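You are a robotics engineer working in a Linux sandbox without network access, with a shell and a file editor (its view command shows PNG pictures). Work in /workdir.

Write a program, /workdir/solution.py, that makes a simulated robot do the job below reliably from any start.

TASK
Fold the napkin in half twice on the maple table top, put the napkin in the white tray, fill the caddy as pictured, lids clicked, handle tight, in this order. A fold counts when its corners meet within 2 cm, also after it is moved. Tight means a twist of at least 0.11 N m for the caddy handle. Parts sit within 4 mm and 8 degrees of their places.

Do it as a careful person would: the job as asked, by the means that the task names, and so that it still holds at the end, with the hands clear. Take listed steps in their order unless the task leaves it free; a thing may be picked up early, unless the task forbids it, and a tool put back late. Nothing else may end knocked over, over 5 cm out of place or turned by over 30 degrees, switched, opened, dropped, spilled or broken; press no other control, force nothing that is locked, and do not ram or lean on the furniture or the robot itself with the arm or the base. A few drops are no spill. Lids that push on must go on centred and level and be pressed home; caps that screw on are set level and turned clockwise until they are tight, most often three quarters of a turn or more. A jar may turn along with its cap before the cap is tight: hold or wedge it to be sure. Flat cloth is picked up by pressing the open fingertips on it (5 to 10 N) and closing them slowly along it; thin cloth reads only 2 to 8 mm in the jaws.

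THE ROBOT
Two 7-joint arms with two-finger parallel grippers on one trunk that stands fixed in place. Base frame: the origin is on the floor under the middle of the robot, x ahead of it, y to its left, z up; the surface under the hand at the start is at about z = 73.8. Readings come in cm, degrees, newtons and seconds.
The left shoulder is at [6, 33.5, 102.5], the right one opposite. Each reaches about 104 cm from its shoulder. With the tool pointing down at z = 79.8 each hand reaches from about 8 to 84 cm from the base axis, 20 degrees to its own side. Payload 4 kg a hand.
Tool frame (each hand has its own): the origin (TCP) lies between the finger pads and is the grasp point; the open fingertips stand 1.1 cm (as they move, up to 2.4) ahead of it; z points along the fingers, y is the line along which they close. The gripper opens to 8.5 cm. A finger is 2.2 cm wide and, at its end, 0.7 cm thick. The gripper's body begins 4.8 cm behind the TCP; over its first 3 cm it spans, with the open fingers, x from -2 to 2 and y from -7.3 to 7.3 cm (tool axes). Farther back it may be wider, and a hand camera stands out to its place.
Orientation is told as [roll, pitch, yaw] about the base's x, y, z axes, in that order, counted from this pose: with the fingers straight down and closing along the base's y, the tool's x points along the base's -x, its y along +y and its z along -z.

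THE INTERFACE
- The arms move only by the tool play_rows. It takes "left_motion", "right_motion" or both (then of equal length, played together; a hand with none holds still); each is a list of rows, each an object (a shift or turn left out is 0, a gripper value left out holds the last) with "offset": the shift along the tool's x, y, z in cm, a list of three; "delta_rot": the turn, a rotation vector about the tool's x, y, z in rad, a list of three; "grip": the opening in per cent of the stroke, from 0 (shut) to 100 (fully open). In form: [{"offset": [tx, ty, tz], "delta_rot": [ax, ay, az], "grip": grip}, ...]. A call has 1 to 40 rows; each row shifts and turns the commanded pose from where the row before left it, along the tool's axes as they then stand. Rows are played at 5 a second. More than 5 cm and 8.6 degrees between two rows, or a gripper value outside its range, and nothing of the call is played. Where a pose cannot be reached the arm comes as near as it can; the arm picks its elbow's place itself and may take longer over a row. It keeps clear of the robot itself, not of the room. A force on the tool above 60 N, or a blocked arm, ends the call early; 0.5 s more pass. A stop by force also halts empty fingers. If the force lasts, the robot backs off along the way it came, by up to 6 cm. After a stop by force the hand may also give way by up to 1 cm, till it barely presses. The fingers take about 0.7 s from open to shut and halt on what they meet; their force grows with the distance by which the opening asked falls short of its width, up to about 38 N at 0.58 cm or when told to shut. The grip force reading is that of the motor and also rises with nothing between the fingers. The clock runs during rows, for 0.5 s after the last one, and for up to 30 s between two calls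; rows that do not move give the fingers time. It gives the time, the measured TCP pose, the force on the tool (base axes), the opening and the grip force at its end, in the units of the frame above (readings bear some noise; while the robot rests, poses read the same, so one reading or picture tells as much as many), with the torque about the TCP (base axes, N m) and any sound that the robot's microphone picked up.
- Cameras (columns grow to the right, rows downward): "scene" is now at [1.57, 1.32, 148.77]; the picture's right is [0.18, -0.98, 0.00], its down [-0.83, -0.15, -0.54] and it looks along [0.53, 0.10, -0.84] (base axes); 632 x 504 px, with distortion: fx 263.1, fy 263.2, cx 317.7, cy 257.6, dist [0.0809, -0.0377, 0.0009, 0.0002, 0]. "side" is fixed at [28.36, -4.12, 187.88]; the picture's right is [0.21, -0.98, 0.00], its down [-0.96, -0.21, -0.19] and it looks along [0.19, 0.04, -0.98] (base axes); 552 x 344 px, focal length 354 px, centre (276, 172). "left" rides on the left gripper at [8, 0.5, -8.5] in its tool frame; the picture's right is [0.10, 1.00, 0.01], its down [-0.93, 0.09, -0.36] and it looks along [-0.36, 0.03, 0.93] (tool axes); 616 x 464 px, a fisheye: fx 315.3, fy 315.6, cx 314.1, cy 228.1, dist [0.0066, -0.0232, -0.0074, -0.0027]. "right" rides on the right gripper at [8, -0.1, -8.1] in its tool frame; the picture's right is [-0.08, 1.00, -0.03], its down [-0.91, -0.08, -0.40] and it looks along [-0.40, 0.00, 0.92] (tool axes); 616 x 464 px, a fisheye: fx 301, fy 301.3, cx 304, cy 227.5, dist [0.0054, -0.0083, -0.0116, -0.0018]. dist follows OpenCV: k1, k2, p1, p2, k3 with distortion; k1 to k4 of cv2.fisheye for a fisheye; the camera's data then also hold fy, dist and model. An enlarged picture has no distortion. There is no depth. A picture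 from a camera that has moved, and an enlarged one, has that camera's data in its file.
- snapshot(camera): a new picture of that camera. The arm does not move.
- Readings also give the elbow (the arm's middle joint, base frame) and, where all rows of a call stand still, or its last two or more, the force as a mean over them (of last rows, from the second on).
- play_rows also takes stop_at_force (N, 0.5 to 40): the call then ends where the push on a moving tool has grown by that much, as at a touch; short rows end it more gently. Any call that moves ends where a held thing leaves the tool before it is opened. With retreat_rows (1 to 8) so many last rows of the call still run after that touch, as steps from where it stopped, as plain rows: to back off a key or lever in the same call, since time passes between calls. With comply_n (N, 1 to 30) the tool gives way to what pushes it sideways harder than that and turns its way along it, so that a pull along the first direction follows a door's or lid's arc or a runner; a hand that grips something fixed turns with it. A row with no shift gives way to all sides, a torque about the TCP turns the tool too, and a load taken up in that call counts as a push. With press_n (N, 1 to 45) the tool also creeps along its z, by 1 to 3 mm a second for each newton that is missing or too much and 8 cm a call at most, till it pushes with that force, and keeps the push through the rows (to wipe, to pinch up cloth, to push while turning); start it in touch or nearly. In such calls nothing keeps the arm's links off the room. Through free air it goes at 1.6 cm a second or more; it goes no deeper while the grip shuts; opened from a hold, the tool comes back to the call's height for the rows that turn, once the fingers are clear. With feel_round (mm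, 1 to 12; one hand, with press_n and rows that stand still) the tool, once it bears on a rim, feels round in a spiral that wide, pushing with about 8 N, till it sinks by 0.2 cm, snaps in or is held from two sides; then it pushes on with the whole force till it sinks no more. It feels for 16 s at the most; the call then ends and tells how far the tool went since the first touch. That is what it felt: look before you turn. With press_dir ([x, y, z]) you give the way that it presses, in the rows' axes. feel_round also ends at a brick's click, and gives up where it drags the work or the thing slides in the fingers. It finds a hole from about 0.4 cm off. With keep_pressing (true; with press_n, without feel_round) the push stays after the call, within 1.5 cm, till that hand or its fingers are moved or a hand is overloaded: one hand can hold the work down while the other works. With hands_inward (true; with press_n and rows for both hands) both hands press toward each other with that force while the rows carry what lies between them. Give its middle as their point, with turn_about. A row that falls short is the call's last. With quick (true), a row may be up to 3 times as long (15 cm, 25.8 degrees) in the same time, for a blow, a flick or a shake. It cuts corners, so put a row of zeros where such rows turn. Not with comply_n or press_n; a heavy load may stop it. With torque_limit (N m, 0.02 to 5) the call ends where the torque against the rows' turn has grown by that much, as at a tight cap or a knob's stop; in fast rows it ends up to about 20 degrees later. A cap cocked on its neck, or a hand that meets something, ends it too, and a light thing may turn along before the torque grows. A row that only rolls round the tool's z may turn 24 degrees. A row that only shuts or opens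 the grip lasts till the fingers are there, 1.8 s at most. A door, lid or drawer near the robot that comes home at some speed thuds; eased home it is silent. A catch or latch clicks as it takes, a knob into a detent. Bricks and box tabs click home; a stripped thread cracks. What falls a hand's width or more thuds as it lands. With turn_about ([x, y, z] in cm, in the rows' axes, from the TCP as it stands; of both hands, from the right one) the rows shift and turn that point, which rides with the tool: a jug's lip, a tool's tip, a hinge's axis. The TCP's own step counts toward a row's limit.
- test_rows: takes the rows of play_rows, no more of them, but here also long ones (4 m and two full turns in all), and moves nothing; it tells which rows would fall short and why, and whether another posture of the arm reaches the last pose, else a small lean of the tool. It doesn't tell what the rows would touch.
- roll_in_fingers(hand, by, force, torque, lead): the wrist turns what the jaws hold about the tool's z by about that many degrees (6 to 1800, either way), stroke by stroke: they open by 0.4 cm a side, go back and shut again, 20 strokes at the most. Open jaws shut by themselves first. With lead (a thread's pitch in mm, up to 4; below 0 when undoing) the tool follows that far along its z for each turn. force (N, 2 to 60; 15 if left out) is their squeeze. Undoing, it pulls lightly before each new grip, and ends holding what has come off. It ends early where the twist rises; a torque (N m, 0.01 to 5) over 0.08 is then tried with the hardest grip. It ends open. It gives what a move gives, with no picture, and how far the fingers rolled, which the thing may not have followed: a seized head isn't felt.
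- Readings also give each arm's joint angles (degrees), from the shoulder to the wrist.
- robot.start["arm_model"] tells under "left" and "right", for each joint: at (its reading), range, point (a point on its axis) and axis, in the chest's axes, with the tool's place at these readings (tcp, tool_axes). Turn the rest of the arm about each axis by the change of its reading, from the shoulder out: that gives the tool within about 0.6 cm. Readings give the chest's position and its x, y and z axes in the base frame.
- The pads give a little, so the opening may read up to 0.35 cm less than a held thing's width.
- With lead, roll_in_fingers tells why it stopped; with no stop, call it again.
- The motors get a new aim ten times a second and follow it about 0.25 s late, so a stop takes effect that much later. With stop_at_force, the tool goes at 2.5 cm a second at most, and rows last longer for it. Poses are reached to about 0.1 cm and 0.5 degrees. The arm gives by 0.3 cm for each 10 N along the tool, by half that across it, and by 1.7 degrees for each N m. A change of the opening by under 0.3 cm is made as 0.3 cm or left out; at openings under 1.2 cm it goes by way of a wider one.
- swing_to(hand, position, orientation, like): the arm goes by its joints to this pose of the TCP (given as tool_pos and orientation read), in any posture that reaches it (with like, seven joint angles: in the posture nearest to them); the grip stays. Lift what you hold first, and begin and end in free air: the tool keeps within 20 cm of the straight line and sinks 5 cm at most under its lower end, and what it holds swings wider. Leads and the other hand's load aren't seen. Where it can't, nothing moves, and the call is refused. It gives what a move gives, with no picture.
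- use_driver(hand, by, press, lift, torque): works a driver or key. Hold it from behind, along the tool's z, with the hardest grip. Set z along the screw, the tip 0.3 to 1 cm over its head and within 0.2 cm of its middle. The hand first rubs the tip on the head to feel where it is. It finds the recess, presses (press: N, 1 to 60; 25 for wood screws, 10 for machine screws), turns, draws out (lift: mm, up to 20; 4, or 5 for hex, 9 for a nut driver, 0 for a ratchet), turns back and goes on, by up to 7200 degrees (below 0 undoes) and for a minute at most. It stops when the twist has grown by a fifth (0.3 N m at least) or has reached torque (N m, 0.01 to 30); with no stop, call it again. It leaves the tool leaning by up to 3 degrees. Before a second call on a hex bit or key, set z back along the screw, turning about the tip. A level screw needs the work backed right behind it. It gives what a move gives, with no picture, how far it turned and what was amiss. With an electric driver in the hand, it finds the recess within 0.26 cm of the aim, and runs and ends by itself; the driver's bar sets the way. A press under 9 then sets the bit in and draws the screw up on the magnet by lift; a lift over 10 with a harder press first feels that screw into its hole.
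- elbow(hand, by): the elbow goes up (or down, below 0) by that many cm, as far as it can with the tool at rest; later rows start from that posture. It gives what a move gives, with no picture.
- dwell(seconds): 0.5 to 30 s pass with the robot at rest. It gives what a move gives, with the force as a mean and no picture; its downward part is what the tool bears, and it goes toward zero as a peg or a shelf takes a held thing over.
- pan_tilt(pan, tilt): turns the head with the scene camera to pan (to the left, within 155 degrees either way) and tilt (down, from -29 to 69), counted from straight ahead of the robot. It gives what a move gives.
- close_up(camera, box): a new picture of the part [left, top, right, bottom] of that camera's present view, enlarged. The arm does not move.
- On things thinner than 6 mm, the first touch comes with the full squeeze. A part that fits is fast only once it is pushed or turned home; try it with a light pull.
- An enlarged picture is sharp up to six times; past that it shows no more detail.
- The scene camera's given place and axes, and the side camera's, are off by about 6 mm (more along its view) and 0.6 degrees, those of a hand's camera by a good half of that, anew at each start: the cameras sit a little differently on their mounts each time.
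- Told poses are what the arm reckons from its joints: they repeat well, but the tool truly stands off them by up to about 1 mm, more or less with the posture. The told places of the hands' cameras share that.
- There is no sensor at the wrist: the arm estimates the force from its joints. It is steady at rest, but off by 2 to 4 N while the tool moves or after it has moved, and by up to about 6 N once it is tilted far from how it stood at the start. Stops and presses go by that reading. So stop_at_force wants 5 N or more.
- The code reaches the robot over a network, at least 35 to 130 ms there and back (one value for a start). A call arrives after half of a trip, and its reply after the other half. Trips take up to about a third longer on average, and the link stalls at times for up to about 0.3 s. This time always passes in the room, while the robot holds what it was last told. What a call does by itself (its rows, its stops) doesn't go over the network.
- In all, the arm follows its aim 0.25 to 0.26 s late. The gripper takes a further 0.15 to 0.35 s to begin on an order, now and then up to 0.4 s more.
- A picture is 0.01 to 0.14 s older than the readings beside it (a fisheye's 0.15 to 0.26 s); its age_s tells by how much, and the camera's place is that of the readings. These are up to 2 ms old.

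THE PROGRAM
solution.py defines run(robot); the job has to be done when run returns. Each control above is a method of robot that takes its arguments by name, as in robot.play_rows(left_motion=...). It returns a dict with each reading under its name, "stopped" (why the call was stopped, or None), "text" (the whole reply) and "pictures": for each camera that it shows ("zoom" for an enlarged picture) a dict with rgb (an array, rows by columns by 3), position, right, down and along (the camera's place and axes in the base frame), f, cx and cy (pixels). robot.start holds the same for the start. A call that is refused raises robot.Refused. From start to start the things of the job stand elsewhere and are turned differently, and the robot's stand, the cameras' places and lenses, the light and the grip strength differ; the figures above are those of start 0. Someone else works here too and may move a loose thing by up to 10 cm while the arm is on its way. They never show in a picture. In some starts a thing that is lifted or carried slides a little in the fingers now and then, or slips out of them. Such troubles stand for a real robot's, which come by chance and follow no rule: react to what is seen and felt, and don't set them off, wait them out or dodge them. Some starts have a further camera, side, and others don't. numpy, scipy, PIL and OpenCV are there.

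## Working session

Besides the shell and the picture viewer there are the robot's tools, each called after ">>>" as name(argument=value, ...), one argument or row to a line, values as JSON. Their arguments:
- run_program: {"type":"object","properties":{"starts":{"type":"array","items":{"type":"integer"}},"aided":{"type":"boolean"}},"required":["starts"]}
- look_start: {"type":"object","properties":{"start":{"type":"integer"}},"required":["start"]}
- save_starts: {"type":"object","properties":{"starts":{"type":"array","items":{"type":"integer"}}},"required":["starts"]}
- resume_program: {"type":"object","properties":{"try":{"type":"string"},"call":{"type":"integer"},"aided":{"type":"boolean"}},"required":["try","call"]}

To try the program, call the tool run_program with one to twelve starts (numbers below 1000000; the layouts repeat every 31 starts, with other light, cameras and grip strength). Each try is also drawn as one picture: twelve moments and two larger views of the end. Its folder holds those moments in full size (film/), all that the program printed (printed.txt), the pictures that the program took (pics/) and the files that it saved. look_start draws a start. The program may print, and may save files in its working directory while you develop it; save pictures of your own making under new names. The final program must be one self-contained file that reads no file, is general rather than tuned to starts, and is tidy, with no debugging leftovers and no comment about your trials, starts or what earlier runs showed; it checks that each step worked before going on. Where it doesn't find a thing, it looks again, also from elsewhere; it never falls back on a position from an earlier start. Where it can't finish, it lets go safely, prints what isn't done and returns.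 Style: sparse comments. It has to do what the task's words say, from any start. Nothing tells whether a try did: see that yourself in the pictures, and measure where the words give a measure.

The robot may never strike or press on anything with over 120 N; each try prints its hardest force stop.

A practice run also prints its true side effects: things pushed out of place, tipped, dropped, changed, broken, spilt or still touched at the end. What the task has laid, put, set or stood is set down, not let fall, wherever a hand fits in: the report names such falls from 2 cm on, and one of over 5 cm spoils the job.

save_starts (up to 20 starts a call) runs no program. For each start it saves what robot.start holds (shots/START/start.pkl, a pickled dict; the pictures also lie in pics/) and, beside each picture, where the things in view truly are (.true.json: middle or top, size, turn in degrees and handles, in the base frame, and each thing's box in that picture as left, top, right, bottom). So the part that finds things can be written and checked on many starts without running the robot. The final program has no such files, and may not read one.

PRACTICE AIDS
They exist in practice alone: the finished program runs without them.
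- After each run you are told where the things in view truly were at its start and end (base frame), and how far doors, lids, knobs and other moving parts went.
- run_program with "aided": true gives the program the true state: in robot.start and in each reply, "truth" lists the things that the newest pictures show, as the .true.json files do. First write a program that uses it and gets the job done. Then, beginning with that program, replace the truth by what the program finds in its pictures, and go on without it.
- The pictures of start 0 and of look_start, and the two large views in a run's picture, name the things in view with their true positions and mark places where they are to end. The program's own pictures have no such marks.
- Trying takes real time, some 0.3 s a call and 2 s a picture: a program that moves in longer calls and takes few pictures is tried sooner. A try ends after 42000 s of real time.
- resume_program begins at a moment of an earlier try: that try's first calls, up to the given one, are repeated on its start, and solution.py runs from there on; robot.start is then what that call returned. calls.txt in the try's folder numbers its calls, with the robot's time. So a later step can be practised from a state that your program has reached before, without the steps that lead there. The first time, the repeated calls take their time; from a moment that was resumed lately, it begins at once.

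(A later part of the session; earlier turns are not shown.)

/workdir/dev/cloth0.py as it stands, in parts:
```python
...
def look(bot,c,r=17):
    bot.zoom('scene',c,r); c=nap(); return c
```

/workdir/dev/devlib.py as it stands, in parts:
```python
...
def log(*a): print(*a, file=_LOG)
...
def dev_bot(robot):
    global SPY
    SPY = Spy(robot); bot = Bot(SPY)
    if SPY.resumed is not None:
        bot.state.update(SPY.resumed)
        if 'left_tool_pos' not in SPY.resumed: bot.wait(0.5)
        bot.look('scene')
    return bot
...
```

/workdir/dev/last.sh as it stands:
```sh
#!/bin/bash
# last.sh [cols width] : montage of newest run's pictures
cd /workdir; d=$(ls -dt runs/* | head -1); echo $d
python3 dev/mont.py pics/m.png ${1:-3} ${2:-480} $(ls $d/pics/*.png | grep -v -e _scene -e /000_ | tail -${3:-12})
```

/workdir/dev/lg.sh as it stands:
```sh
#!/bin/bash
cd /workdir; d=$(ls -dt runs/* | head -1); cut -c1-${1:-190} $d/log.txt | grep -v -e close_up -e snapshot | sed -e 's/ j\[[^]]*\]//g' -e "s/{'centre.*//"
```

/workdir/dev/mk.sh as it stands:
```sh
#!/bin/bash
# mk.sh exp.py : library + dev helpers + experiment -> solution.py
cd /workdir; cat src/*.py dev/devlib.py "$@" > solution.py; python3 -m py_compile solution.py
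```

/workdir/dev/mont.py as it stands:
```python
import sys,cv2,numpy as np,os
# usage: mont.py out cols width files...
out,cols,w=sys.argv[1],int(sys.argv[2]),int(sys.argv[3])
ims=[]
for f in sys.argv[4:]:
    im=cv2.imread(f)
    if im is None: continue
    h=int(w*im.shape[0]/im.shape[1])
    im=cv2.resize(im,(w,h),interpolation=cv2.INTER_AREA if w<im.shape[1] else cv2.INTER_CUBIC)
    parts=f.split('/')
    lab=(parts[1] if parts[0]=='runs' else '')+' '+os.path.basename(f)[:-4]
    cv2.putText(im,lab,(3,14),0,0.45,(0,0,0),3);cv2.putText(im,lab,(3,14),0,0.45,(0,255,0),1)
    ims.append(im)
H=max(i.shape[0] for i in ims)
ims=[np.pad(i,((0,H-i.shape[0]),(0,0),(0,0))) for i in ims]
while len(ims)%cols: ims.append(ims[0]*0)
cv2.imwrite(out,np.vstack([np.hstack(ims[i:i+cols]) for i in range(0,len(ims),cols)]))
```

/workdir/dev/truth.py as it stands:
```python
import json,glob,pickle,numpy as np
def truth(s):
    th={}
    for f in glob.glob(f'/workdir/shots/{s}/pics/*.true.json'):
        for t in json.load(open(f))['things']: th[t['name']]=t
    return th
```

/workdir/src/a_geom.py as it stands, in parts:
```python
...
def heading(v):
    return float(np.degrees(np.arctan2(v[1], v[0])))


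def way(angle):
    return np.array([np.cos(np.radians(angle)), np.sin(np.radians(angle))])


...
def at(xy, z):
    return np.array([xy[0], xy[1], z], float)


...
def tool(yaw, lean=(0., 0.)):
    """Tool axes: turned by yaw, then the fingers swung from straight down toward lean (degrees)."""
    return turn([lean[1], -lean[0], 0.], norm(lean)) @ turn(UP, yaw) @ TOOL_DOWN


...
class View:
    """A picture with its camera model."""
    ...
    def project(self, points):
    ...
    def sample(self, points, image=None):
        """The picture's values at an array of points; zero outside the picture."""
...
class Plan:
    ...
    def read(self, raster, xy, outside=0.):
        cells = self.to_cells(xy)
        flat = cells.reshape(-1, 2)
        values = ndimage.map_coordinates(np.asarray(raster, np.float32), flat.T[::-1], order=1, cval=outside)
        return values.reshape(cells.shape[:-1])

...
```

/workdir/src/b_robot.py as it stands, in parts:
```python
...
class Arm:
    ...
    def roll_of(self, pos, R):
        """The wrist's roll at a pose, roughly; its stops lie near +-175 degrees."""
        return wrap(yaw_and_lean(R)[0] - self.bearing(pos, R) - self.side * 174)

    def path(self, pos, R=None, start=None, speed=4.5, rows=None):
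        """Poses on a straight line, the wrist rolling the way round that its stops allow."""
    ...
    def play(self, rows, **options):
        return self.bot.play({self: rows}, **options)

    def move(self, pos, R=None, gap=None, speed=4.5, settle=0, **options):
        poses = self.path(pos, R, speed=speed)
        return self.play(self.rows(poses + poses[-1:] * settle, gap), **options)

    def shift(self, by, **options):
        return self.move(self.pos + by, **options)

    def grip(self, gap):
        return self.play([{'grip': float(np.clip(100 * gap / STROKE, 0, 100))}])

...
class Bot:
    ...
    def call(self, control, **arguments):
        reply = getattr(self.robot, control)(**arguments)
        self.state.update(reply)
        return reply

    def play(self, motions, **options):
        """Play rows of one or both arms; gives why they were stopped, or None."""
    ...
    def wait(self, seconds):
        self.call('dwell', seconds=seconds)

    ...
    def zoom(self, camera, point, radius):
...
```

```bash
cd /workdir && cat > dev/c1.py <<'EOF'
def run(robot):
    bot = dev_bot(robot); L,Rt=bot.arms; T=SPY.truth
    tz=T['maple table top']['top'][2]
    h=np.array(T['caddy handle']['centre']); hy=T['caddy handle']['yaw']
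    Rt.move(h+[0,0,9],tool(hy-90),gap=8.5); bot.look('right'); bot.zoom('right',h,5)
    Rt.move(h+at(way(hy+90)*-8,12),tool(hy-90,way(hy+90)*20)); bot.zoom('right',h,5)
    c=np.array(T['sprinkle caddy']['centre'])
    Rt.move(c+[-6,0,16],tool(180,(15,0))); bot.zoom('right',c+[0,0,2],8)
    Rt.move(c+[-8,0,6],tool(0,(45,0))); bot.zoom('right',c+[0,0,2],3)
    s=np.array(T['blue sprinkle shaker']['centre'])
    L.move(s+[-4,0,4],tool(-50,way(-50)*45)); bot.zoom('left',s,4.5)
    bot.zoom('left',T['pink shaker lid']['centre'],3)
EOF
dev/mk.sh dev/c1.py
```

```text
(no output)
```

>>> run_program(
  starts=[0],
  aided=true,
)

```text
start 0: the program ran to its end; ended at 25 s after 13 calls; force stops 0; side effects: none; picture: runs/022_start0/film.png
truly, at the start (base frame, cm): napkin middle [58.8, 9.7, 75.5], its own corners [[51.7, 19.1, 73.9], [52.2, 12.8, 74.0], [70.7, -1.1, 73.8], [52.4, 11.7, 75.3]], 29% lying open; maple table top top [65.0, 47.8, 73.8], turned -85.0 degrees; tray top [54.9, 37.4, 74.2], turned -43.0 degrees; sprinkle caddy middle [66.1, -14.7, 75.6], turned 87.0 degrees; pink sprinkle shaker middle [48.4, -32.0, 76.8], turned -78.0 degrees; blue sprinkle shaker middle [49.6, 0.3, 76.8], turned 144.0 degrees; yellow sprinkle shaker middle [64.6, -24.9, 76.8], turned 72.0 degrees; purple sprinkle shaker middle [41.8, -23.1, 76.8], turned -140.0 degrees; pink shaker lid middle [55.4, -6.7, 74.5], turned -41.0 degrees; blue shaker lid middle [52.1, -25.4, 74.5], turned -132.0 degrees; yellow shaker lid middle [50.4, -17.3, 74.5], turned -33.0 degrees; purple shaker lid middle [74.0, -31.8, 74.5], turned -22.0 degrees; caddy handle middle [42.2, -31.2, 75.2], turned -63.0 degrees; white tray middle [54.9, 37.4, 74.8], turned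 -43.0 degrees
truly, at the end (base frame, cm): napkin middle [58.8, 9.7, 75.5], its own corners [[51.7, 19.1, 73.9], [52.2, 12.8, 74.0], [70.7, -1.1, 73.8], [52.4, 11.7, 75.3]], 29% lying open; maple table top top [65.0, 47.8, 73.8], turned -85.0 degrees; tray top [54.9, 37.4, 74.2], turned -43.0 degrees; sprinkle caddy middle [66.1, -14.7, 75.6], turned 87.0 degrees; pink sprinkle shaker middle [48.4, -32.0, 76.8], turned -78.0 degrees; blue sprinkle shaker middle [49.6, 0.3, 76.8], turned 144.0 degrees; yellow sprinkle shaker middle [64.6, -24.9, 76.8], turned 72.0 degrees; purple sprinkle shaker middle [41.8, -23.1, 76.8], turned -140.0 degrees; pink shaker lid middle [55.4, -6.7, 74.5], turned -41.0 degrees; blue shaker lid middle [52.1, -25.4, 74.5], turned -132.0 degrees; yellow shaker lid middle [50.4, -17.3, 74.5], turned -33.0 degrees; purple shaker lid middle [74.0, -31.8, 74.5], turned -22.0 degrees; caddy handle middle [42.2, -31.2, 75.2], turned -63.0 degrees; caddy leaflet middle [88.1, -0.4, 87.0], turned -77.0 degrees; white tray middle [54.9, 37.4, 74.8], turned -43.0 degrees
```

```bash
cd /workdir && dev/lg.sh 330; dev/last.sh 3 480 16
```

```text
  #1 play_rows  r2.8 t4.6 R [42.16, -31.19, 84.15] [0.0, 0.2, -153.4] F[-0.5, 1.1, -0.4] g8.53 
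  #4 play_rows  r1.0 t6.5 R [35.08, -34.85, 87.33] [0.0, 19.9, -152.8] F[-0.6, 1.6, -0.2] g8.53 
  #6 play_rows  r1.5 t9.3 R [60.11, -14.66, 91.49] [0.1, 14.9, 180.0] F[0.2, 0.3, 1.3] g8.53 
  #8 play_rows  r3.4 t15.3 R [58.11, -14.71, 81.56] [0.0, -44.8, -0.1] F[0.5, 1.6, 0.6] g8.53 
  #10 play_rows  r4.6 t24.1 L [45.62, 0.8, 82.05] [13.3, -41.1, -69.8] F[0.0, 0.1, 2.2] g8.53 
  #11 play_rows  r0.7 t25.2 L [45.58, 0.29, 80.84] [-0.1, -45.2, -50.1] F[0.2, 0.4, 1.5] g8.53 
runs/022_start0
```

View /workdir/pics/m.png

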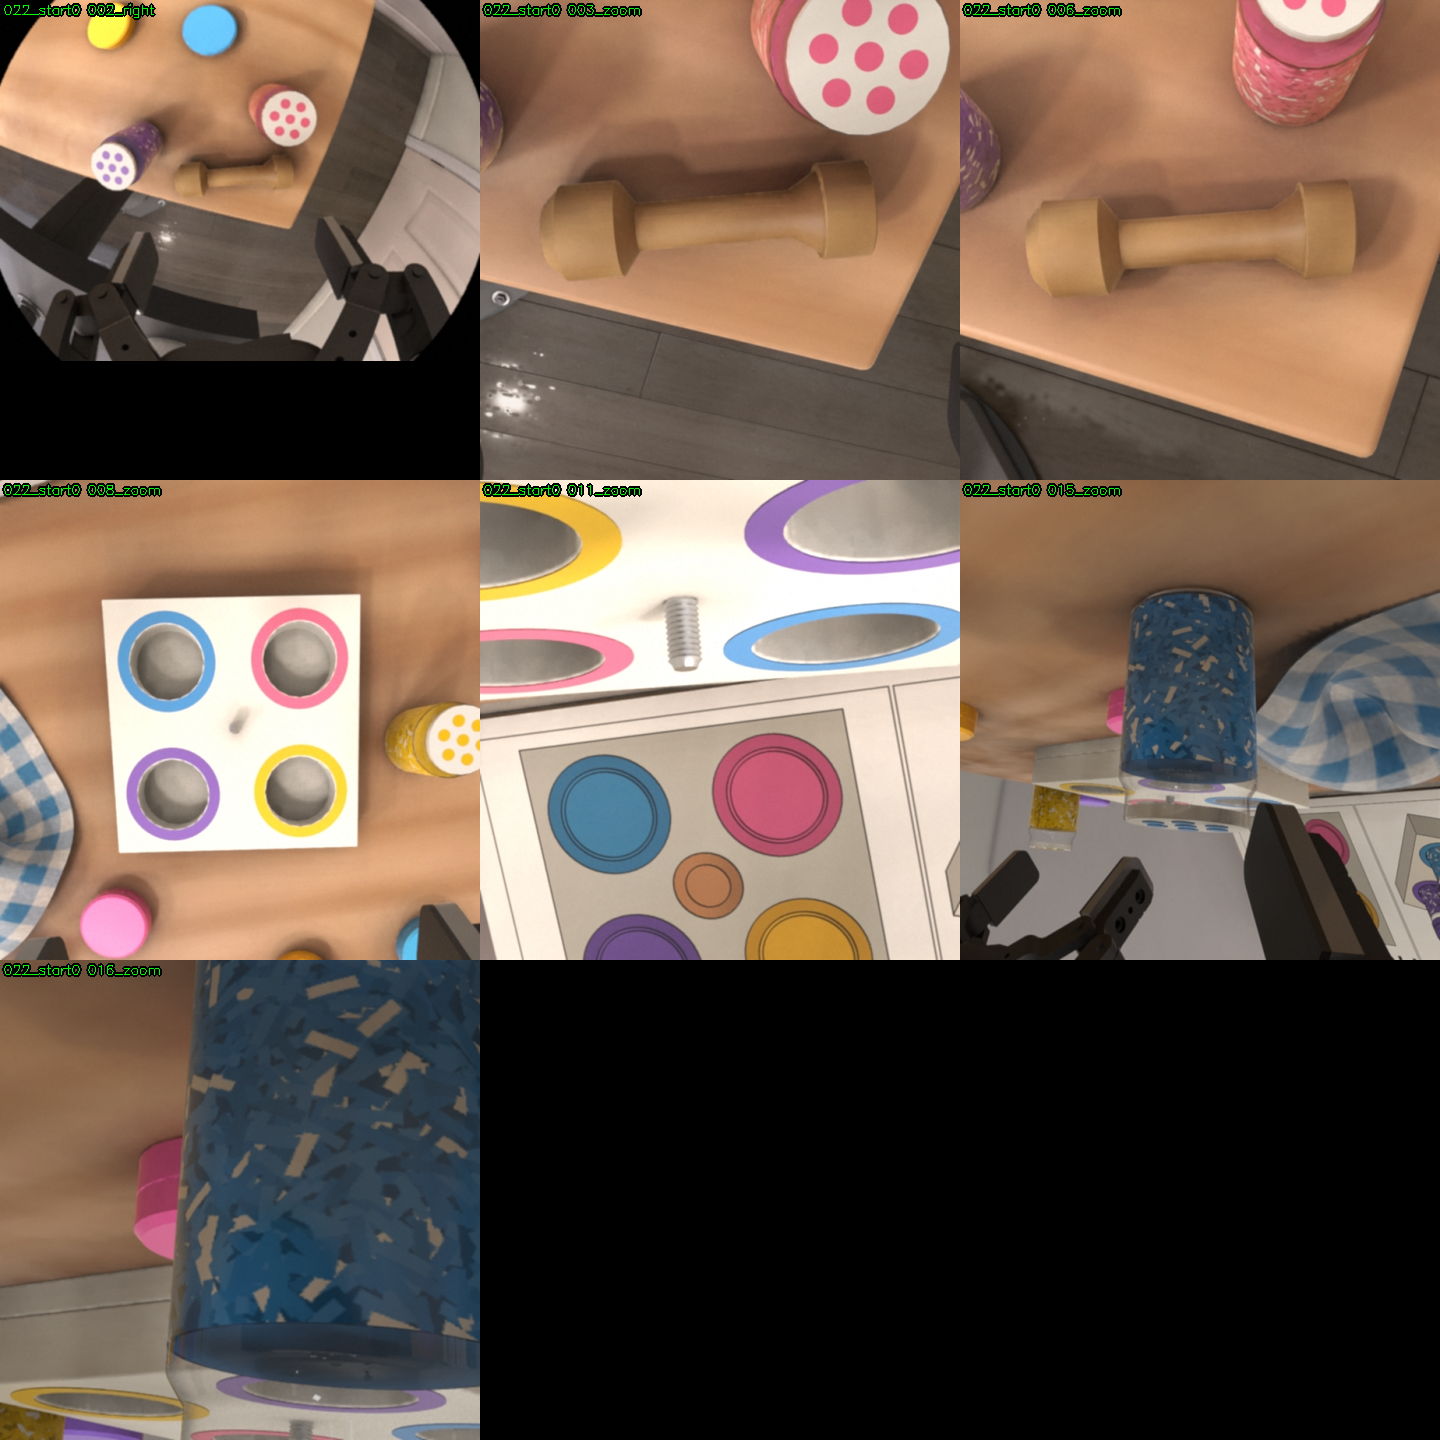

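```bash
cd /workdir && cat > dev/off.py <<'EOF'
# offline helpers
import sys,json,glob,os,pickle,cv2,numpy as np
sys.path.insert(0,'/workdir/dev')
from truth import truth
np.set_printoptions(precision=2,suppress=True,linewidth=200)
for f in sorted(glob.glob('/workdir/src/*.py')): exec(open(f).read())
def load(p):
    p=p[:-4] if p.endswith('.png') else p
    d=json.load(open(p+'.json')); d['rgb']=cv2.imread(p+'.png')[:,:,::-1]; return View(d)
def save(im,name='m'): cv2.imwrite(f'/workdir/pics/{name}.png',np.ascontiguousarray(im[:,:,::-1]) if im.ndim==3 else im)
def tile(ims,cols):
    ims=list(ims)
    while len(ims)%cols: ims.append(ims[0]*0)
    return np.vstack([np.hstack(ims[i:i+cols]) for i in range(0,len(ims),cols)])
EOF
python3 - <<'EOF'
exec(open('/workdir/dev/off.py').read())
d='/workdir/runs/022_start0/pics/'
def ortho(v,c,yaw,z,hw,hh,s):
    a,b=np.meshgrid(np.arange(-hw,hw,1/s),np.arange(-hh,hh,1/s))
    xy=np.array(c)+a[...,None]*way(yaw)+b[...,None]*way(yaw+90)
    im=v.sample(np.dstack([xy,np.full(a.shape,z)])).copy()
    for k in np.arange(-int(hw),hw):
        i=int((k+hw)*s); im[::6,i]=0; cv2.putText(im,str(int(k)),(i+2,12),0,0.4,(0,0,255))
    for k in np.arange(-int(hh),hh): im[int((k+hh)*s),::6]=0
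    return im
a=ortho(load(d+'003_zoom'),[42.2,-31.2],-63,75.15,6,2.2,100)
b=ortho(load(d+'008_zoom'),[66.1,-14.7],87,77.4,7.5,7.5,40)
c=ortho(load(d+'003_zoom'),[48.4,-32],0,79.8,2.5,2.5,120)
save(np.vstack([a,np.hstack([b,c])]))
v=load(d+'011_zoom'); print(v.size,v.project([[66.1,-14.7,77.4+h] for h in (0,1,1.2,1.5)])*480/v.size[0])
EOF
```

```text
[616 616] [[236.83 221.27]
 [241.75 280.15]
 [242.75 292.2 ]
 [244.27 310.45]]
```

View /workdir/pics/m.png

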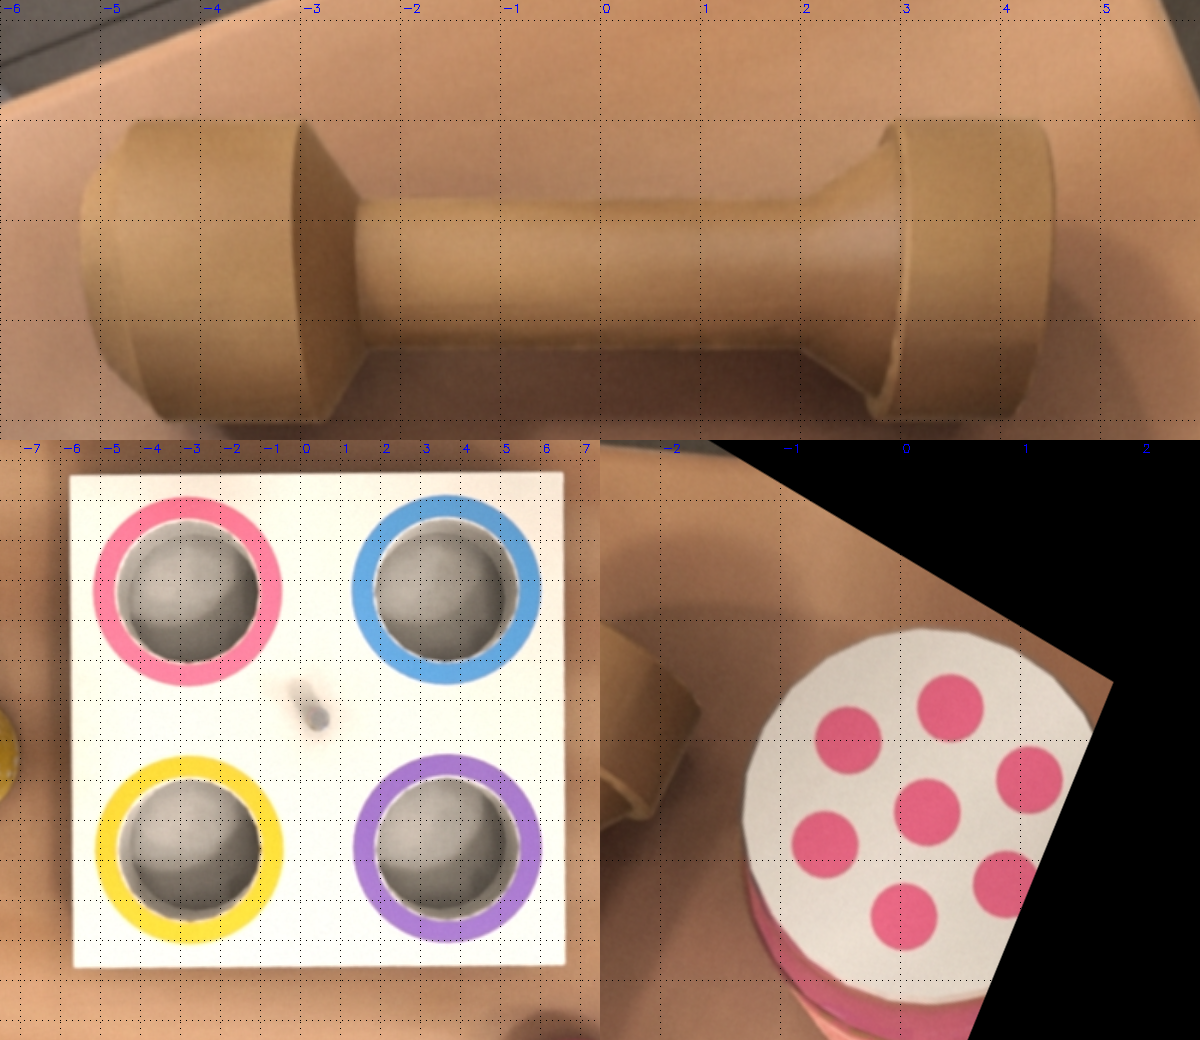

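```bash
cd /workdir
cat > dev/c2.py <<'EOF'
def say(bot): log('   TEXT',' | '.join(l for l in bot.state['text'].split('\n') if not re.match(r'(left|right)_(tool|ori|force|finger|joint|elbow|gripper)|chest|head|time_s|left_ft',l))[:500])
def run(robot):
    bot = dev_bot(robot); L,A=bot.arms; T=SPY.truth
    tz=T['maple table top']['top'][2]
    L.move([45,40,105])
    h=np.array(T['caddy handle']['centre']); f=way(-63)
    R=tool(heading(f)+180)
    A.move(h+[0,0,12],R,gap=4); A.move(at(h,tz+2.7)); A.grip(0); A.shift([0,0,10])
    f=way(-90); S=np.array([42,-10.]); R=tool(heading(f)+180)
    A.move(at(S,tz+12),R); A.move(at(S,tz+2.75)); A.grip(4); A.shift([0,0,6])
    R=tool(heading(f)+180,f*50); p=at(S,tz+1.4)-R[:,2]*1.4
    A.move(p+[0,0,6],R); A.move(p+[0,0,0.3]); A.grip(0); bot.look('right'); A.shift([0,0,10])
    R2=tool(heading(f)+180,-f*40); p=at(S,tz+4.6)-R2[:,2]*1.4
    A.move(p+[0,0,5],R2); A.move(p+[0,0,1]); A.shift([0,0,-2],speed=0.25,stop_at_force=5); say(bot)
    A.grip(5); bot.look('right'); A.shift(-R2[:,2]*7)
    bot.look('right'); log(T['caddy handle'])
    S=np.array(T['caddy handle']['centre'])[:2]
    R=tool(180); A.move(at(S,tz+16),R); A.move(at(S,tz+8.6)); A.grip(0); A.shift([0,0,9]); bot.look('right')
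    c=np.array(T['sprinkle caddy']['centre'])
    A.move(at(c,tz+18),tool(270)); A.move(at(c,tz+8.6+3.9)); bot.zoom('right',at(c,tz+4),4)
    A.play([{}]*3,press_n=10,feel_round=4); say(bot); bot.zoom('right',at(c,tz+4),4); log(T['caddy handle'])
    for i in range(3):
        bot.call('roll_in_fingers',hand='right',by=360,force=15,torque=0.15,lead=1.5); say(bot)
        bot.zoom('right',at(c,tz+4),4); log(T['caddy handle'],T['sprinkle caddy'])
EOF
dev/mk.sh dev/c2.py
```

```text
(no output)
```

>>> run_program(
  starts=[0],
  aided=true,
)

```text
start 0: the program ran to its end; ended at 151 s after 37 calls; force stops 0; side effects: none; picture: runs/023_start0/film.png
truly, at the start (base frame, cm): napkin middle [58.8, 9.7, 75.5], its own corners [[51.7, 19.1, 73.9], [52.2, 12.8, 74.0], [70.7, -1.1, 73.8], [52.4, 11.7, 75.3]], 29% lying open; maple table top top [65.0, 47.8, 73.8], turned -85.0 degrees; tray top [54.9, 37.4, 74.2], turned -43.0 degrees; sprinkle caddy middle [66.1, -14.7, 75.6], turned 87.0 degrees; pink sprinkle shaker middle [48.4, -32.0, 76.8], turned -78.0 degrees; blue sprinkle shaker middle [49.6, 0.3, 76.8], turned 144.0 degrees; yellow sprinkle shaker middle [64.6, -24.9, 76.8], turned 72.0 degrees; purple sprinkle shaker middle [41.8, -23.1, 76.8], turned -140.0 degrees; pink shaker lid middle [55.4, -6.7, 74.5], turned -41.0 degrees; blue shaker lid middle [52.1, -25.4, 74.5], turned -132.0 degrees; yellow shaker lid middle [50.4, -17.3, 74.5], turned -33.0 degrees; purple shaker lid middle [74.0, -31.8, 74.5], turned -22.0 degrees; caddy handle middle [42.2, -31.2, 75.2], turned -63.0 degrees; white tray middle [54.9, 37.4, 74.8], turned -43.0 degrees
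truly, at the end (base frame, cm): napkin middle [58.8, 9.7, 75.5], its own corners [[51.7, 19.1, 73.9], [52.2, 12.8, 74.0], [70.7, -1.1, 73.8], [52.4, 11.7, 75.3]], 29% lying open; maple table top top [65.0, 47.8, 73.8], turned -85.0 degrees; tray top [54.9, 37.4, 74.2], turned -43.0 degrees; sprinkle caddy middle [66.1, -14.7, 75.6], turned 76.0 degrees; pink sprinkle shaker middle [48.4, -32.0, 76.8], turned -78.0 degrees; blue sprinkle shaker middle [49.6, 0.3, 76.8], turned 144.0 degrees; yellow sprinkle shaker middle [64.6, -24.9, 76.8], turned 72.0 degrees; purple sprinkle shaker middle [41.8, -23.1, 76.8], turned -140.0 degrees; pink shaker lid middle [55.4, -6.7, 74.5], turned -41.0 degrees; blue shaker lid middle [52.1, -25.4, 74.5], turned -132.0 degrees; yellow shaker lid middle [50.4, -17.3, 74.5], turned -33.0 degrees; purple shaker lid middle [74.0, -31.8, 74.5], turned -22.0 degrees; caddy handle middle [66.1, -14.7, 81.1], turned -15.0 degrees; caddy leaflet middle [88.1, -0.4, 87.0], turned -77.0 degrees; white tray middle [54.9, 37.4, 74.8], turned -43.0 degrees; white pack middle [39.8, 54.5, 74.8], turned -83.0 degrees
```

```bash
cd /workdir && dev/lg.sh 520; dev/last.sh 4 330 16
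```

```text
  #1 play_rows  r1.2 t2.1 L [44.99, 40.04, 105.09] [-0.2, -0.1, 0.0] F[-0.7, -0.2, -0.3] g8.53 
  #2 play_rows  r4.1 t9.0 R [42.21, -31.17, 87.11] [-0.2, -0.3, 116.9] F[-0.3, 0.5, -0.4] g3.97 
  #3 play_rows  r1.0 t10.2 R [42.1, -31.26, 76.5] [-0.1, -0.3, 116.9] F[0.3, 0.2, 0.4] g3.97 
  #4 play_rows  r1.1 t11.6 R [42.14, -31.27, 76.51] [-0.1, -0.3, 116.9] F[-0.4, 0.5, 0.6] g1.36 
  #5 play_rows  r1.4 t13.0 R [42.13, -31.25, 86.57] [-0.2, -0.3, 116.9] F[-0.5, 1.7, -1.9] g1.36 
  #6 play_rows  r1.9 t14.8 R [42.05, -9.87, 85.62] [0.0, 0.1, 90.1] F[-0.5, 0.6, 0.0] g1.36 
  #7 play_rows  r1.6 t16.2 R [42.01, -10.14, 76.58] [-0.1, 0.2, 90.0] F[0.5, 1.6, -1.0] g1.36 
  #8 play_rows  r1.2 t17.6 R [42.01, -10.16, 76.59] [-0.1, 0.2, 90.0] F[0.5, 1.7, -1.0] g4.0 
  #9 play_rows  r0.8 t18.6 R [42.0, -10.1, 82.65] [-0.1, 0.1, 90.1] F[-0.6, 2.2, -1.4] g4.0 
  #10 play_rows  r1.4 t20.8 R [41.99, -8.93, 82.08] [-0.5, 50.0, 89.2] F[0.8, 1.0, 0.8] g4.0 
  #11 play_rows  r0.9 t21.8 R [42.01, -8.94, 76.32] [-0.4, 50.2, 89.2] F[0.0, 1.0, 0.8] g4.0 
  #12 play_rows  r1.2 t23.2 R [42.05, -8.95, 76.49] [0.3, 50.1, 89.8] F[-0.1, -0.2, 3.4] g1.36 
  #14 play_rows  r1.5 t24.6 R [42.0, -8.97, 86.46] [0.3, 50.1, 89.8] F[-0.4, 1.4, -1.9] g1.36 
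  #15 play_rows  r4.0 t27.9 R [41.98, -10.88, 84.38] [-0.5, -40.1, 90.7] F[-0.4, -0.3, -0.9] g1.36 
  #16 play_rows  r1.3 t28.8 R [41.96, -10.85, 80.41] [-0.2, -40.0, 90.3] F[0.7, 0.3, -0.2] g1.36 
  #17 play_rows {'stop_at_force': 5} r2.2 t31.0 R [41.99, -10.86, 79.39] [-0.2, -40.0, 90.2] F[1.2, -0.2, -0.8] g1.36 stopped in row 7 (right hand): the force on the tool changed by as much as was asked; the commanded pose now lies on the row's line, as far along as t
   TEXT right_ft_torque: [0.29, 0.11, 0.11] | right joints allow a turn about the tool's z of: [150.0, -340.0] | stopped in row 7 (right hand): the force on the tool changed by as much as was asked; the commanded pose now lies on the row's line, as far along as the tool got
  #18 play_rows  r1.1 t32.4 R [41.99, -10.86, 79.39] [-0.2, -40.0, 90.3] F[1.0, -0.3, -1.0] g5.05 
  #20 play_rows  r0.6 t33.5 R [41.94, -15.41, 84.77] [-0.3, -40.0, 90.2] F[-0.6, 0.5, 0.2] g5.05 
{'name': 'caddy handle', 'centre': [41.9, -9.4, 78.4], 'size': [2.8, 2.8, 9.2], 'yaw': -105.0, 'tilt': 0, 'foot_top_z': [73.8, 83.0]}
  #22 play_rows  r2.0 t37.3 R [41.92, -9.32, 89.8] [0.2, -0.2, -179.8] F[0.6, 1.3, 0.0] g5.05 
  #23 play_rows  r0.6 t38.3 R [41.9, -9.42, 82.35] [0.2, -0.4, -179.9] F[-0.4, 1.2, 0.6] g5.05 
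  #24 play_rows  r1.1 t39.7 R [41.91, -9.43, 82.36] [0.2, -0.3, -179.9] F[-0.5, 1.2, 0.7] g2.67 
  #25 play_rows  r1.3 t40.8 R [41.84, -9.53, 91.39] [0.2, -0.3, -179.9] F[-1.8, 2.4, -1.5] g2.67 
  #27 play_rows  r3.3 t43.9 R [66.07, -14.56, 91.85] [-0.1, 0.2, -89.9] F[0.0, 2.1, -0.4] g2.67 
  #28 play_rows  r1.1 t44.9 R [66.21, -14.78, 86.3] [0.2, 0.2, -90.1] F[-1.1, 0.9, -1.7] g2.67 
  #30 play_rows {'press_n': 10, 'feel_round': 4} r19.4 t62.9 R [66.27, -15.12, 85.33] [1.1, 0.2, -90.8] F[4.9, -0.7, 7.7] g2.67 
   TEXT left_mean force: [-1.11, 0.83, 0.38] | right_mean force: [-0.91, 0.28, 5.93] | right_ft_torque: [-0.13, -0.12, -0.11] | right joints allow a turn about the tool's z of: [270.0, -130.0] | the right tool went since the first touch: [0.11, -0.35, -0.03]
{'name': 'caddy handle', 'centre': [66.2, -15.0, 81.4], 'size': [2.8, 2.8, 9.2], 'yaw': -16.0, 'tilt': 1, 'foot_top_z': [76.8, 86.1]}
  #32 roll_in_fingers {'by': 360, 'force': 15, 'torque': 0.15, 'lead': 1.5} r22.1 t85.4 R [66.0, -14.91, 85.16] [-0.4, -0.3, 90.3] F[0.2, -1.0, -1.0] g3.92 
   TEXT left_mean force: [-0.61, 0.65, 0.72] | right_mean force: [0.06, -0.92, -1.18] | right_ft_torque: [0.3, 0.0, 0.02] | fingers rolled: 360.0 | strokes: 3
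{'name': 'caddy handle', 'centre': [65.9, -14.7, 81.3], 'size': [2.8, 2.8, 9.2], 'yaw': -15.0, 'tilt': 0, 'foot_top_z': [76.7, 85.9]} {'name': 'sprinkle caddy', 'centre': [65.9, -14.7, 75.6], 'size': [13.0, 13.0, 3.6], 'yaw': 84.0, 'tilt': 0, 'foot_top_z': [73.8, 77.4]}
  #34 roll_in_fingers {'by': 360, 'force': 15, 'torque': 0.15, 'lead': 1.5} r30.6 t118.2 R [66.0, -14.81, 85.14] [-0.8, -0.3, 90.0] F[0.4, 1.9, -0.2] g3.97 
   TEXT left_mean force: [-0.21, 0.59, 0.7] | right_mean force: [0.54, 1.88, -0.16] | right_ft_torque: [-0.22, -0.06, 0.04] | fingers rolled: 360.0 | strokes: 3
{'name': 'caddy handle', 'centre': [65.9, -14.6, 81.2], 'size': [2.8, 2.8, 9.2], 'yaw': -15.0, 'tilt': 0, 'foot_top_z': [76.6, 85.8]} {'name': 'sprinkle caddy', 'centre': [65.9, -14.6, 75.6], 'size': [13.0, 13.0, 3.6], 'yaw': 81.0, 'tilt': 0, 'foot_top_z': [73.8, 77.4]}
  #36 roll_in_fingers {'by': 360, 'force': 15, 'torque': 0.15, 'lead': 1.5} r28.5 t150.4 R [66.13, -14.83, 85.23] [-1.0, 0.6, 90.1] F[0.7, 2.0, -1.5] g3.97 
   TEXT left_mean force: [0.17, 0.05, 0.79] | right_mean force: [0.86, 2.03, -1.57] | right_ft_torque: [-0.14, -0.03, -0.03] | fingers rolled: 360.0 | strokes: 3
{'name': 'caddy handle', 'centre': [66.1, -14.7, 81.1], 'size': [2.8, 2.8, 9.2], 'yaw': -15.0, 'tilt': 0, 'foot_top_z': [76.5, 85.7]} {'name': 'sprinkle caddy', 'centre': [66.1, -14.7, 75.6], 'size': [13.0, 13.0, 3.6], 'yaw': 76.0, 'tilt': 0, 'foot_top_z': [73.8, 77.4]}
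runs/023_start0
```

View /workdir/pics/m.png

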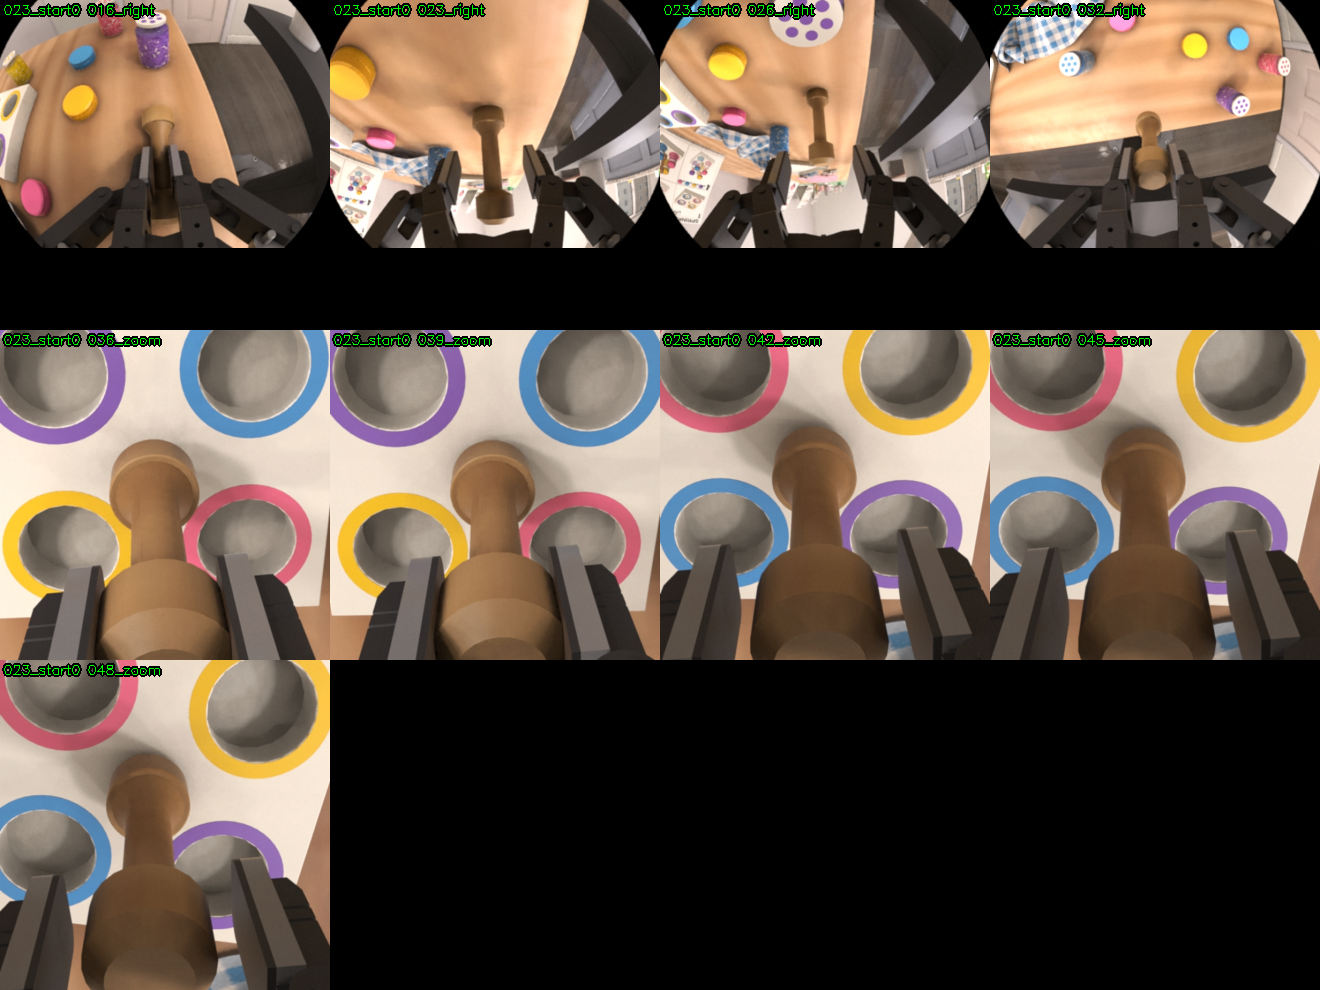

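```bash
cd /workdir
cat > dev/c3.py <<'EOF'
def say(bot): log('   TEXT',' | '.join(l for l in bot.state['text'].split('\n') if not re.match(r'(left|right)_(tool|ori|force|finger|joint|elbow|gripper)|chest|head|time_s|left',l))[:500])
def run(robot):
    bot = dev_bot(robot); L,A=bot.arms; T=SPY.truth
    log([k for k in robot.start])
    tz=T['maple table top']['top'][2]
    c=np.array(T['sprinkle caddy']['centre'])
    def st():
        bot.look('right'); log('   ',T['caddy handle']['foot_top_z'],T['caddy handle']['yaw'],T['sprinkle caddy']['centre'],T['sprinkle caddy']['yaw'])
    A.move(at(c,A.pos[2]),tool(90))
    for i in range(6):
        back=A.joints[6]+150
        n=int(np.ceil(abs(150-A.joints[6])/23))
        A.play([{'delta_rot':[0,0,np.radians((A.joints[6]-150)/n)],'grip':47}]*n)
        A.grip(0)
        s=A.play([{}]*3+[{'delta_rot':[0,0,np.radians(12)]}]*25,press_n=15,torque_limit=0.18); say(bot)
        if s:
            bot.wait(0.5); say(bot); st()
            A.play([{}]*3+[{'delta_rot':[0,0,np.radians(2)]}]*10,press_n=20,torque_limit=0.1); say(bot)
        A.grip(4); say(bot); st()
        if s: break
    A.shift([0,0,8])
    ry=np.radians(T['sprinkle caddy']['yaw']); c=np.array(T['sprinkle caddy']['centre'])
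    for name,ang in (('yellow',135),('blue',-45)):
        a=T['sprinkle caddy']['yaw']+ang; w=c[:2]+way(a)*4.81
        R=min((tool(a),tool(a+180)),key=lambda R:abs(A.roll_of(at(w,tz),R)))
        p=np.array(T[name+' sprinkle shaker']['centre'])
        R0=tool(-90)
        A.move(at(p,tz+20),R0,gap=6); A.move(at(p,tz+5.4)); A.grip(3.3); A.shift([0,0,15]); A.move(at(w,tz+20),R); A.move(at(w,tz+8.4))
        A.shift([0,0,-3.2],speed=0.3,stop_at_force=6); say(bot); A.grip(4.6); A.shift([0,0,12]); bot.look('right'); log(T[name+' sprinkle shaker'])
        top=T[name+' sprinkle shaker']['foot_top_z'][1]
        p=np.array(T[name+' shaker lid']['centre'])
        A.move(at(p,tz+18),R0,gap=6); A.move(at(p,tz+2.4)); A.grip(0); A.shift([0,0,15]); A.move(at(w,tz+17),R); A.move(at(w,top+2.4+0.4))
        A.shift([0,0,-2],speed=0.2,stop_at_force=6); say(bot); bot.zoom('right',at(w,top),3); log(T[name+' shaker lid'])
        for f in (15,30):
            A.play([{}]*5,press_n=f); say(bot); bot.zoom('right',at(w,top),3); log(T[name+' shaker lid'])
        A.grip(5); A.shift([0,0,12])
    bot.wait(0.5)
EOF
dev/mk.sh dev/c3.py
```

```text
(no output)
```

>>> resume_program(
  try="023_start0",
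  call=36,
  aided=true,
)

```text
start 0: the program ran to its end; ended at 253 s after 60 calls; force stops 0; side effects: none; picture: runs/024_start0/film.png
truly, at the start (base frame, cm): napkin middle [58.8, 9.7, 75.5], its own corners [[51.7, 19.1, 73.9], [52.2, 12.8, 74.0], [70.7, -1.1, 73.8], [52.4, 11.7, 75.3]], 29% lying open; maple table top top [65.0, 47.8, 73.8], turned -85.0 degrees; tray top [54.9, 37.4, 74.2], turned -43.0 degrees; sprinkle caddy middle [66.1, -14.7, 75.6], turned 87.0 degrees; pink sprinkle shaker middle [48.4, -32.0, 76.8], turned -78.0 degrees; blue sprinkle shaker middle [49.6, 0.3, 76.8], turned 144.0 degrees; yellow sprinkle shaker middle [64.6, -24.9, 76.8], turned 72.0 degrees; purple sprinkle shaker middle [41.8, -23.1, 76.8], turned -140.0 degrees; pink shaker lid middle [55.4, -6.7, 74.5], turned -41.0 degrees; blue shaker lid middle [52.1, -25.4, 74.5], turned -132.0 degrees; yellow shaker lid middle [50.4, -17.3, 74.5], turned -33.0 degrees; purple shaker lid middle [74.0, -31.8, 74.5], turned -22.0 degrees; caddy handle middle [42.2, -31.2, 75.2], turned -63.0 degrees; white tray middle [54.9, 37.4, 74.8], turned -43.0 degrees
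truly, at the end (base frame, cm): napkin middle [58.8, 9.7, 75.5], its own corners [[51.7, 19.1, 73.9], [52.2, 12.8, 74.0], [70.7, -1.1, 73.8], [52.4, 11.7, 75.3]], 29% lying open; maple table top top [65.0, 47.8, 73.8], turned -85.0 degrees; tray top [54.9, 37.4, 74.2], turned -43.0 degrees; sprinkle caddy middle [66.1, -14.7, 75.6], turned 76.0 degrees; pink sprinkle shaker middle [48.4, -32.0, 76.8], turned -78.0 degrees; blue sprinkle shaker middle [70.2, -12.2, 77.6], turned 85.0 degrees; yellow sprinkle shaker middle [61.9, -17.2, 77.6], turned 13.0 degrees; purple sprinkle shaker middle [41.8, -23.1, 76.8], turned -140.0 degrees; pink shaker lid middle [55.4, -6.7, 74.5], turned -41.0 degrees; blue shaker lid middle [70.2, -12.2, 80.6], turned 167.0 degrees; yellow shaker lid middle [61.9, -17.2, 80.6], turned -93.0 degrees; purple shaker lid middle [74.0, -31.8, 74.5], turned -22.0 degrees; caddy handle middle [66.1, -14.7, 81.0], turned 160.0 degrees; caddy leaflet middle [88.1, -0.4, 87.0], turned -77.0 degrees; white tray middle [54.9, 37.4, 74.8], turned -43.0 degrees; white pack middle [39.8, 54.5, 74.8], turned -83.0 degrees
```

```bash
cd /workdir && dev/lg.sh 720 | grep -v -E 'play_rows  r' | sed -e "s/'size.*'yaw'/yaw/" -e 's/the commanded pose.*//' -e "s/right joints allow a turn about the tool's z of//"; dev/last.sh 4 330 8
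```

```text
['stopped', 'text', 'time_s', 'left_tool_pos', 'left_orientation', 'left_force', 'left_mean force', 'left_ft_torque', 'left_finger_gap', 'left_gripper_force', 'left_joint angles', 'left_elbow', 'right_tool_pos', 'right_orientation', 'right_force', 'right_mean force', 'right_ft_torque', 'right_finger_gap', 'right_gripper_force', 'right_joint angles', 'right_elbow', 'chest position', 'chest axes', 'head pan, tilt', 'fingers rolled', 'strokes', 'truth', 'pictures', 'arm_model']
  #5 play_rows {'press_n': 15, 'torque_limit': 0.18} r10.6 t166.7 R [66.27, -14.8, 84.98] [-0.3, 0.6, 165.4] F[-1.9, 0.1, 0.9] g2.73 stopped in row 18 (right hand): the torque grew by the amount asked; 
   TEXT right_ft_torque: [-0.03, -0.17, 0.06] | : [160.0, -240.0] | stopped in row 18 (right hand): the torque grew by the amount asked; 
  #6 dwell {'seconds': 0.5} r1.4 t167.8  
   TEXT right_mean force: [-1.83, 0.5, 0.56] | right_ft_torque: [0.01, -0.16, 0.05]
    [76.4, 85.6] 178.0 [66.1, -14.7, 75.6] 76.0
  #8 play_rows {'press_n': 20, 'torque_limit': 0.1} r4.4 t171.5 R [66.3, -14.81, 84.86] [-0.3, 0.9, 145.6] F[-6.9, -2.2, 17.7] g2.67 
   TEXT right_ft_torque: [-0.19, 0.12, 0.07] | : [140.0, -260.0]
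   TEXT right_mean force: [-0.72, 0.63, -0.63] | right_ft_torque: [0.02, -0.1, -0.01] | : [140.0, -260.0]
    [76.4, 85.6] 161.0 [66.1, -14.7, 75.6] 76.0
  #18 play_rows {'stop_at_force': 6} r3.0 t188.9 R [62.06, -17.24, 79.97] [0.0, -0.1, -148.9] F[-1.2, 1.8, -1.1] g3.6 stopped in row 11 (right hand): the force on the tool changed by as much as was asked; 
   TEXT right_ft_torque: [-0.17, -0.39, 0.0] | : [220.0, -200.0] | stopped in row 11 (right hand): the force on the tool changed by as much as was asked; 
{'name': 'yellow sprinkle shaker', 'centre': [61.9, -17.3, 77.6], yaw: 13.0, 'tilt': 0, 'foot_top_z': [74.6, 80.6]}
  #28 play_rows {'stop_at_force': 6} r3.3 t205.2 R [62.09, -17.21, 82.43] [0.0, -0.1, -148.8] F[1.0, 0.4, 2.5] g3.89 stopped in row 8 (right hand): the force on the tool changed by as much as was asked; 
   TEXT right_ft_torque: [0.04, 0.04, 0.02] | : [220.0, -200.0] | stopped in row 8 (right hand): the force on the tool changed by as much as was asked; 
{'name': 'yellow shaker lid', 'centre': [61.9, -17.3, 80.7], yaw: -92.0, 'tilt': 0, 'foot_top_z': [80.0, 81.4]}
  #30 play_rows {'press_n': 15} r2.5 t206.9 R [62.16, -17.13, 82.39] [0.1, 0.2, -148.8] F[0.3, 0.3, 15.7] g3.89 
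   TEXT right_mean force: [0.26, 0.31, 12.16] | right_ft_torque: [-0.03, 0.19, -0.02] | : [220.0, -200.0]
{'name': 'yellow shaker lid', 'centre': [61.9, -17.2, 80.7], yaw: -92.0, 'tilt': 0, 'foot_top_z': [80.0, 81.4]}
  #32 play_rows {'press_n': 30} r2.4 t208.7 R [62.27, -17.09, 81.74] [0.2, 0.6, -148.8] F[-3.6, 0.2, 26.2] g3.89 
   TEXT right_mean force: [-2.52, -0.14, 23.2] | right_ft_torque: [-0.24, -0.08, 0.12] | : [220.0, -200.0] | heard: snap
{'name': 'yellow shaker lid', 'centre': [62.0, -17.2, 80.6], yaw: -93.0, 'tilt': 1, 'foot_top_z': [79.8, 81.3]}
  #42 play_rows {'stop_at_force': 6} r3.0 t227.8 R [70.22, -12.13, 80.01] [0.0, 0.1, -148.8] F[-0.3, 0.2, -0.4] g3.51 stopped in row 10 (right hand): the force on the tool changed by as much as was asked; 
   TEXT right_ft_torque: [-0.03, -0.18, 0.1] | : [200.0, -180.0] | stopped in row 10 (right hand): the force on the tool changed by as much as was asked; 
{'name': 'blue sprinkle shaker', 'centre': [70.1, -12.1, 77.6], yaw: 86.0, 'tilt': 0, 'foot_top_z': [74.6, 80.6]}
  #52 play_rows {'stop_at_force': 6} r3.7 t244.8 R [70.24, -12.25, 82.42] [-0.2, -0.1, -148.9] F[0.6, 1.5, 0.6] g3.89 stopped in row 9 (right hand): the force on the tool changed by as much as was asked; 
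   TEXT right_ft_torque: [0.02, -0.02, 0.06] | : [200.0, -180.0] | stopped in row 9 (right hand): the force on the tool changed by as much as was asked; 
{'name': 'blue shaker lid', 'centre': [70.1, -12.2, 80.7], yaw: 169.0, 'tilt': 0, 'foot_top_z': [80.0, 81.4]}
  #54 play_rows {'press_n': 15} r2.8 t246.5 R [70.36, -12.23, 82.38] [-0.1, 0.5, -148.9] F[-2.6, 1.0, 14.4] g3.89 
   TEXT right_mean force: [-2.2, 1.15, 11.3] | right_ft_torque: [-0.06, 0.0, 0.04] | : [200.0, -180.0]
{'name': 'blue shaker lid', 'centre': [70.2, -12.2, 80.7], yaw: 169.0, 'tilt': 0, 'foot_top_z': [80.0, 81.4]}
  #56 play_rows {'press_n': 30} r2.5 t248.3 R [70.48, -12.09, 81.48] [0.0, 0.9, -148.9] F[-3.3, 1.3, 23.2] g3.89 
   TEXT right_mean force: [-3.56, 1.31, 21.62] | right_ft_torque: [-0.05, 0.03, 0.08] | : [200.0, -180.0] | heard: snap
{'name': 'blue shaker lid', 'centre': [70.2, -12.1, 80.6], yaw: 167.0, 'tilt': 0, 'foot_top_z': [79.8, 81.3]}
  #60 dwell {'seconds': 0.5} r0.7 t253.4  
runs/024_start0
```

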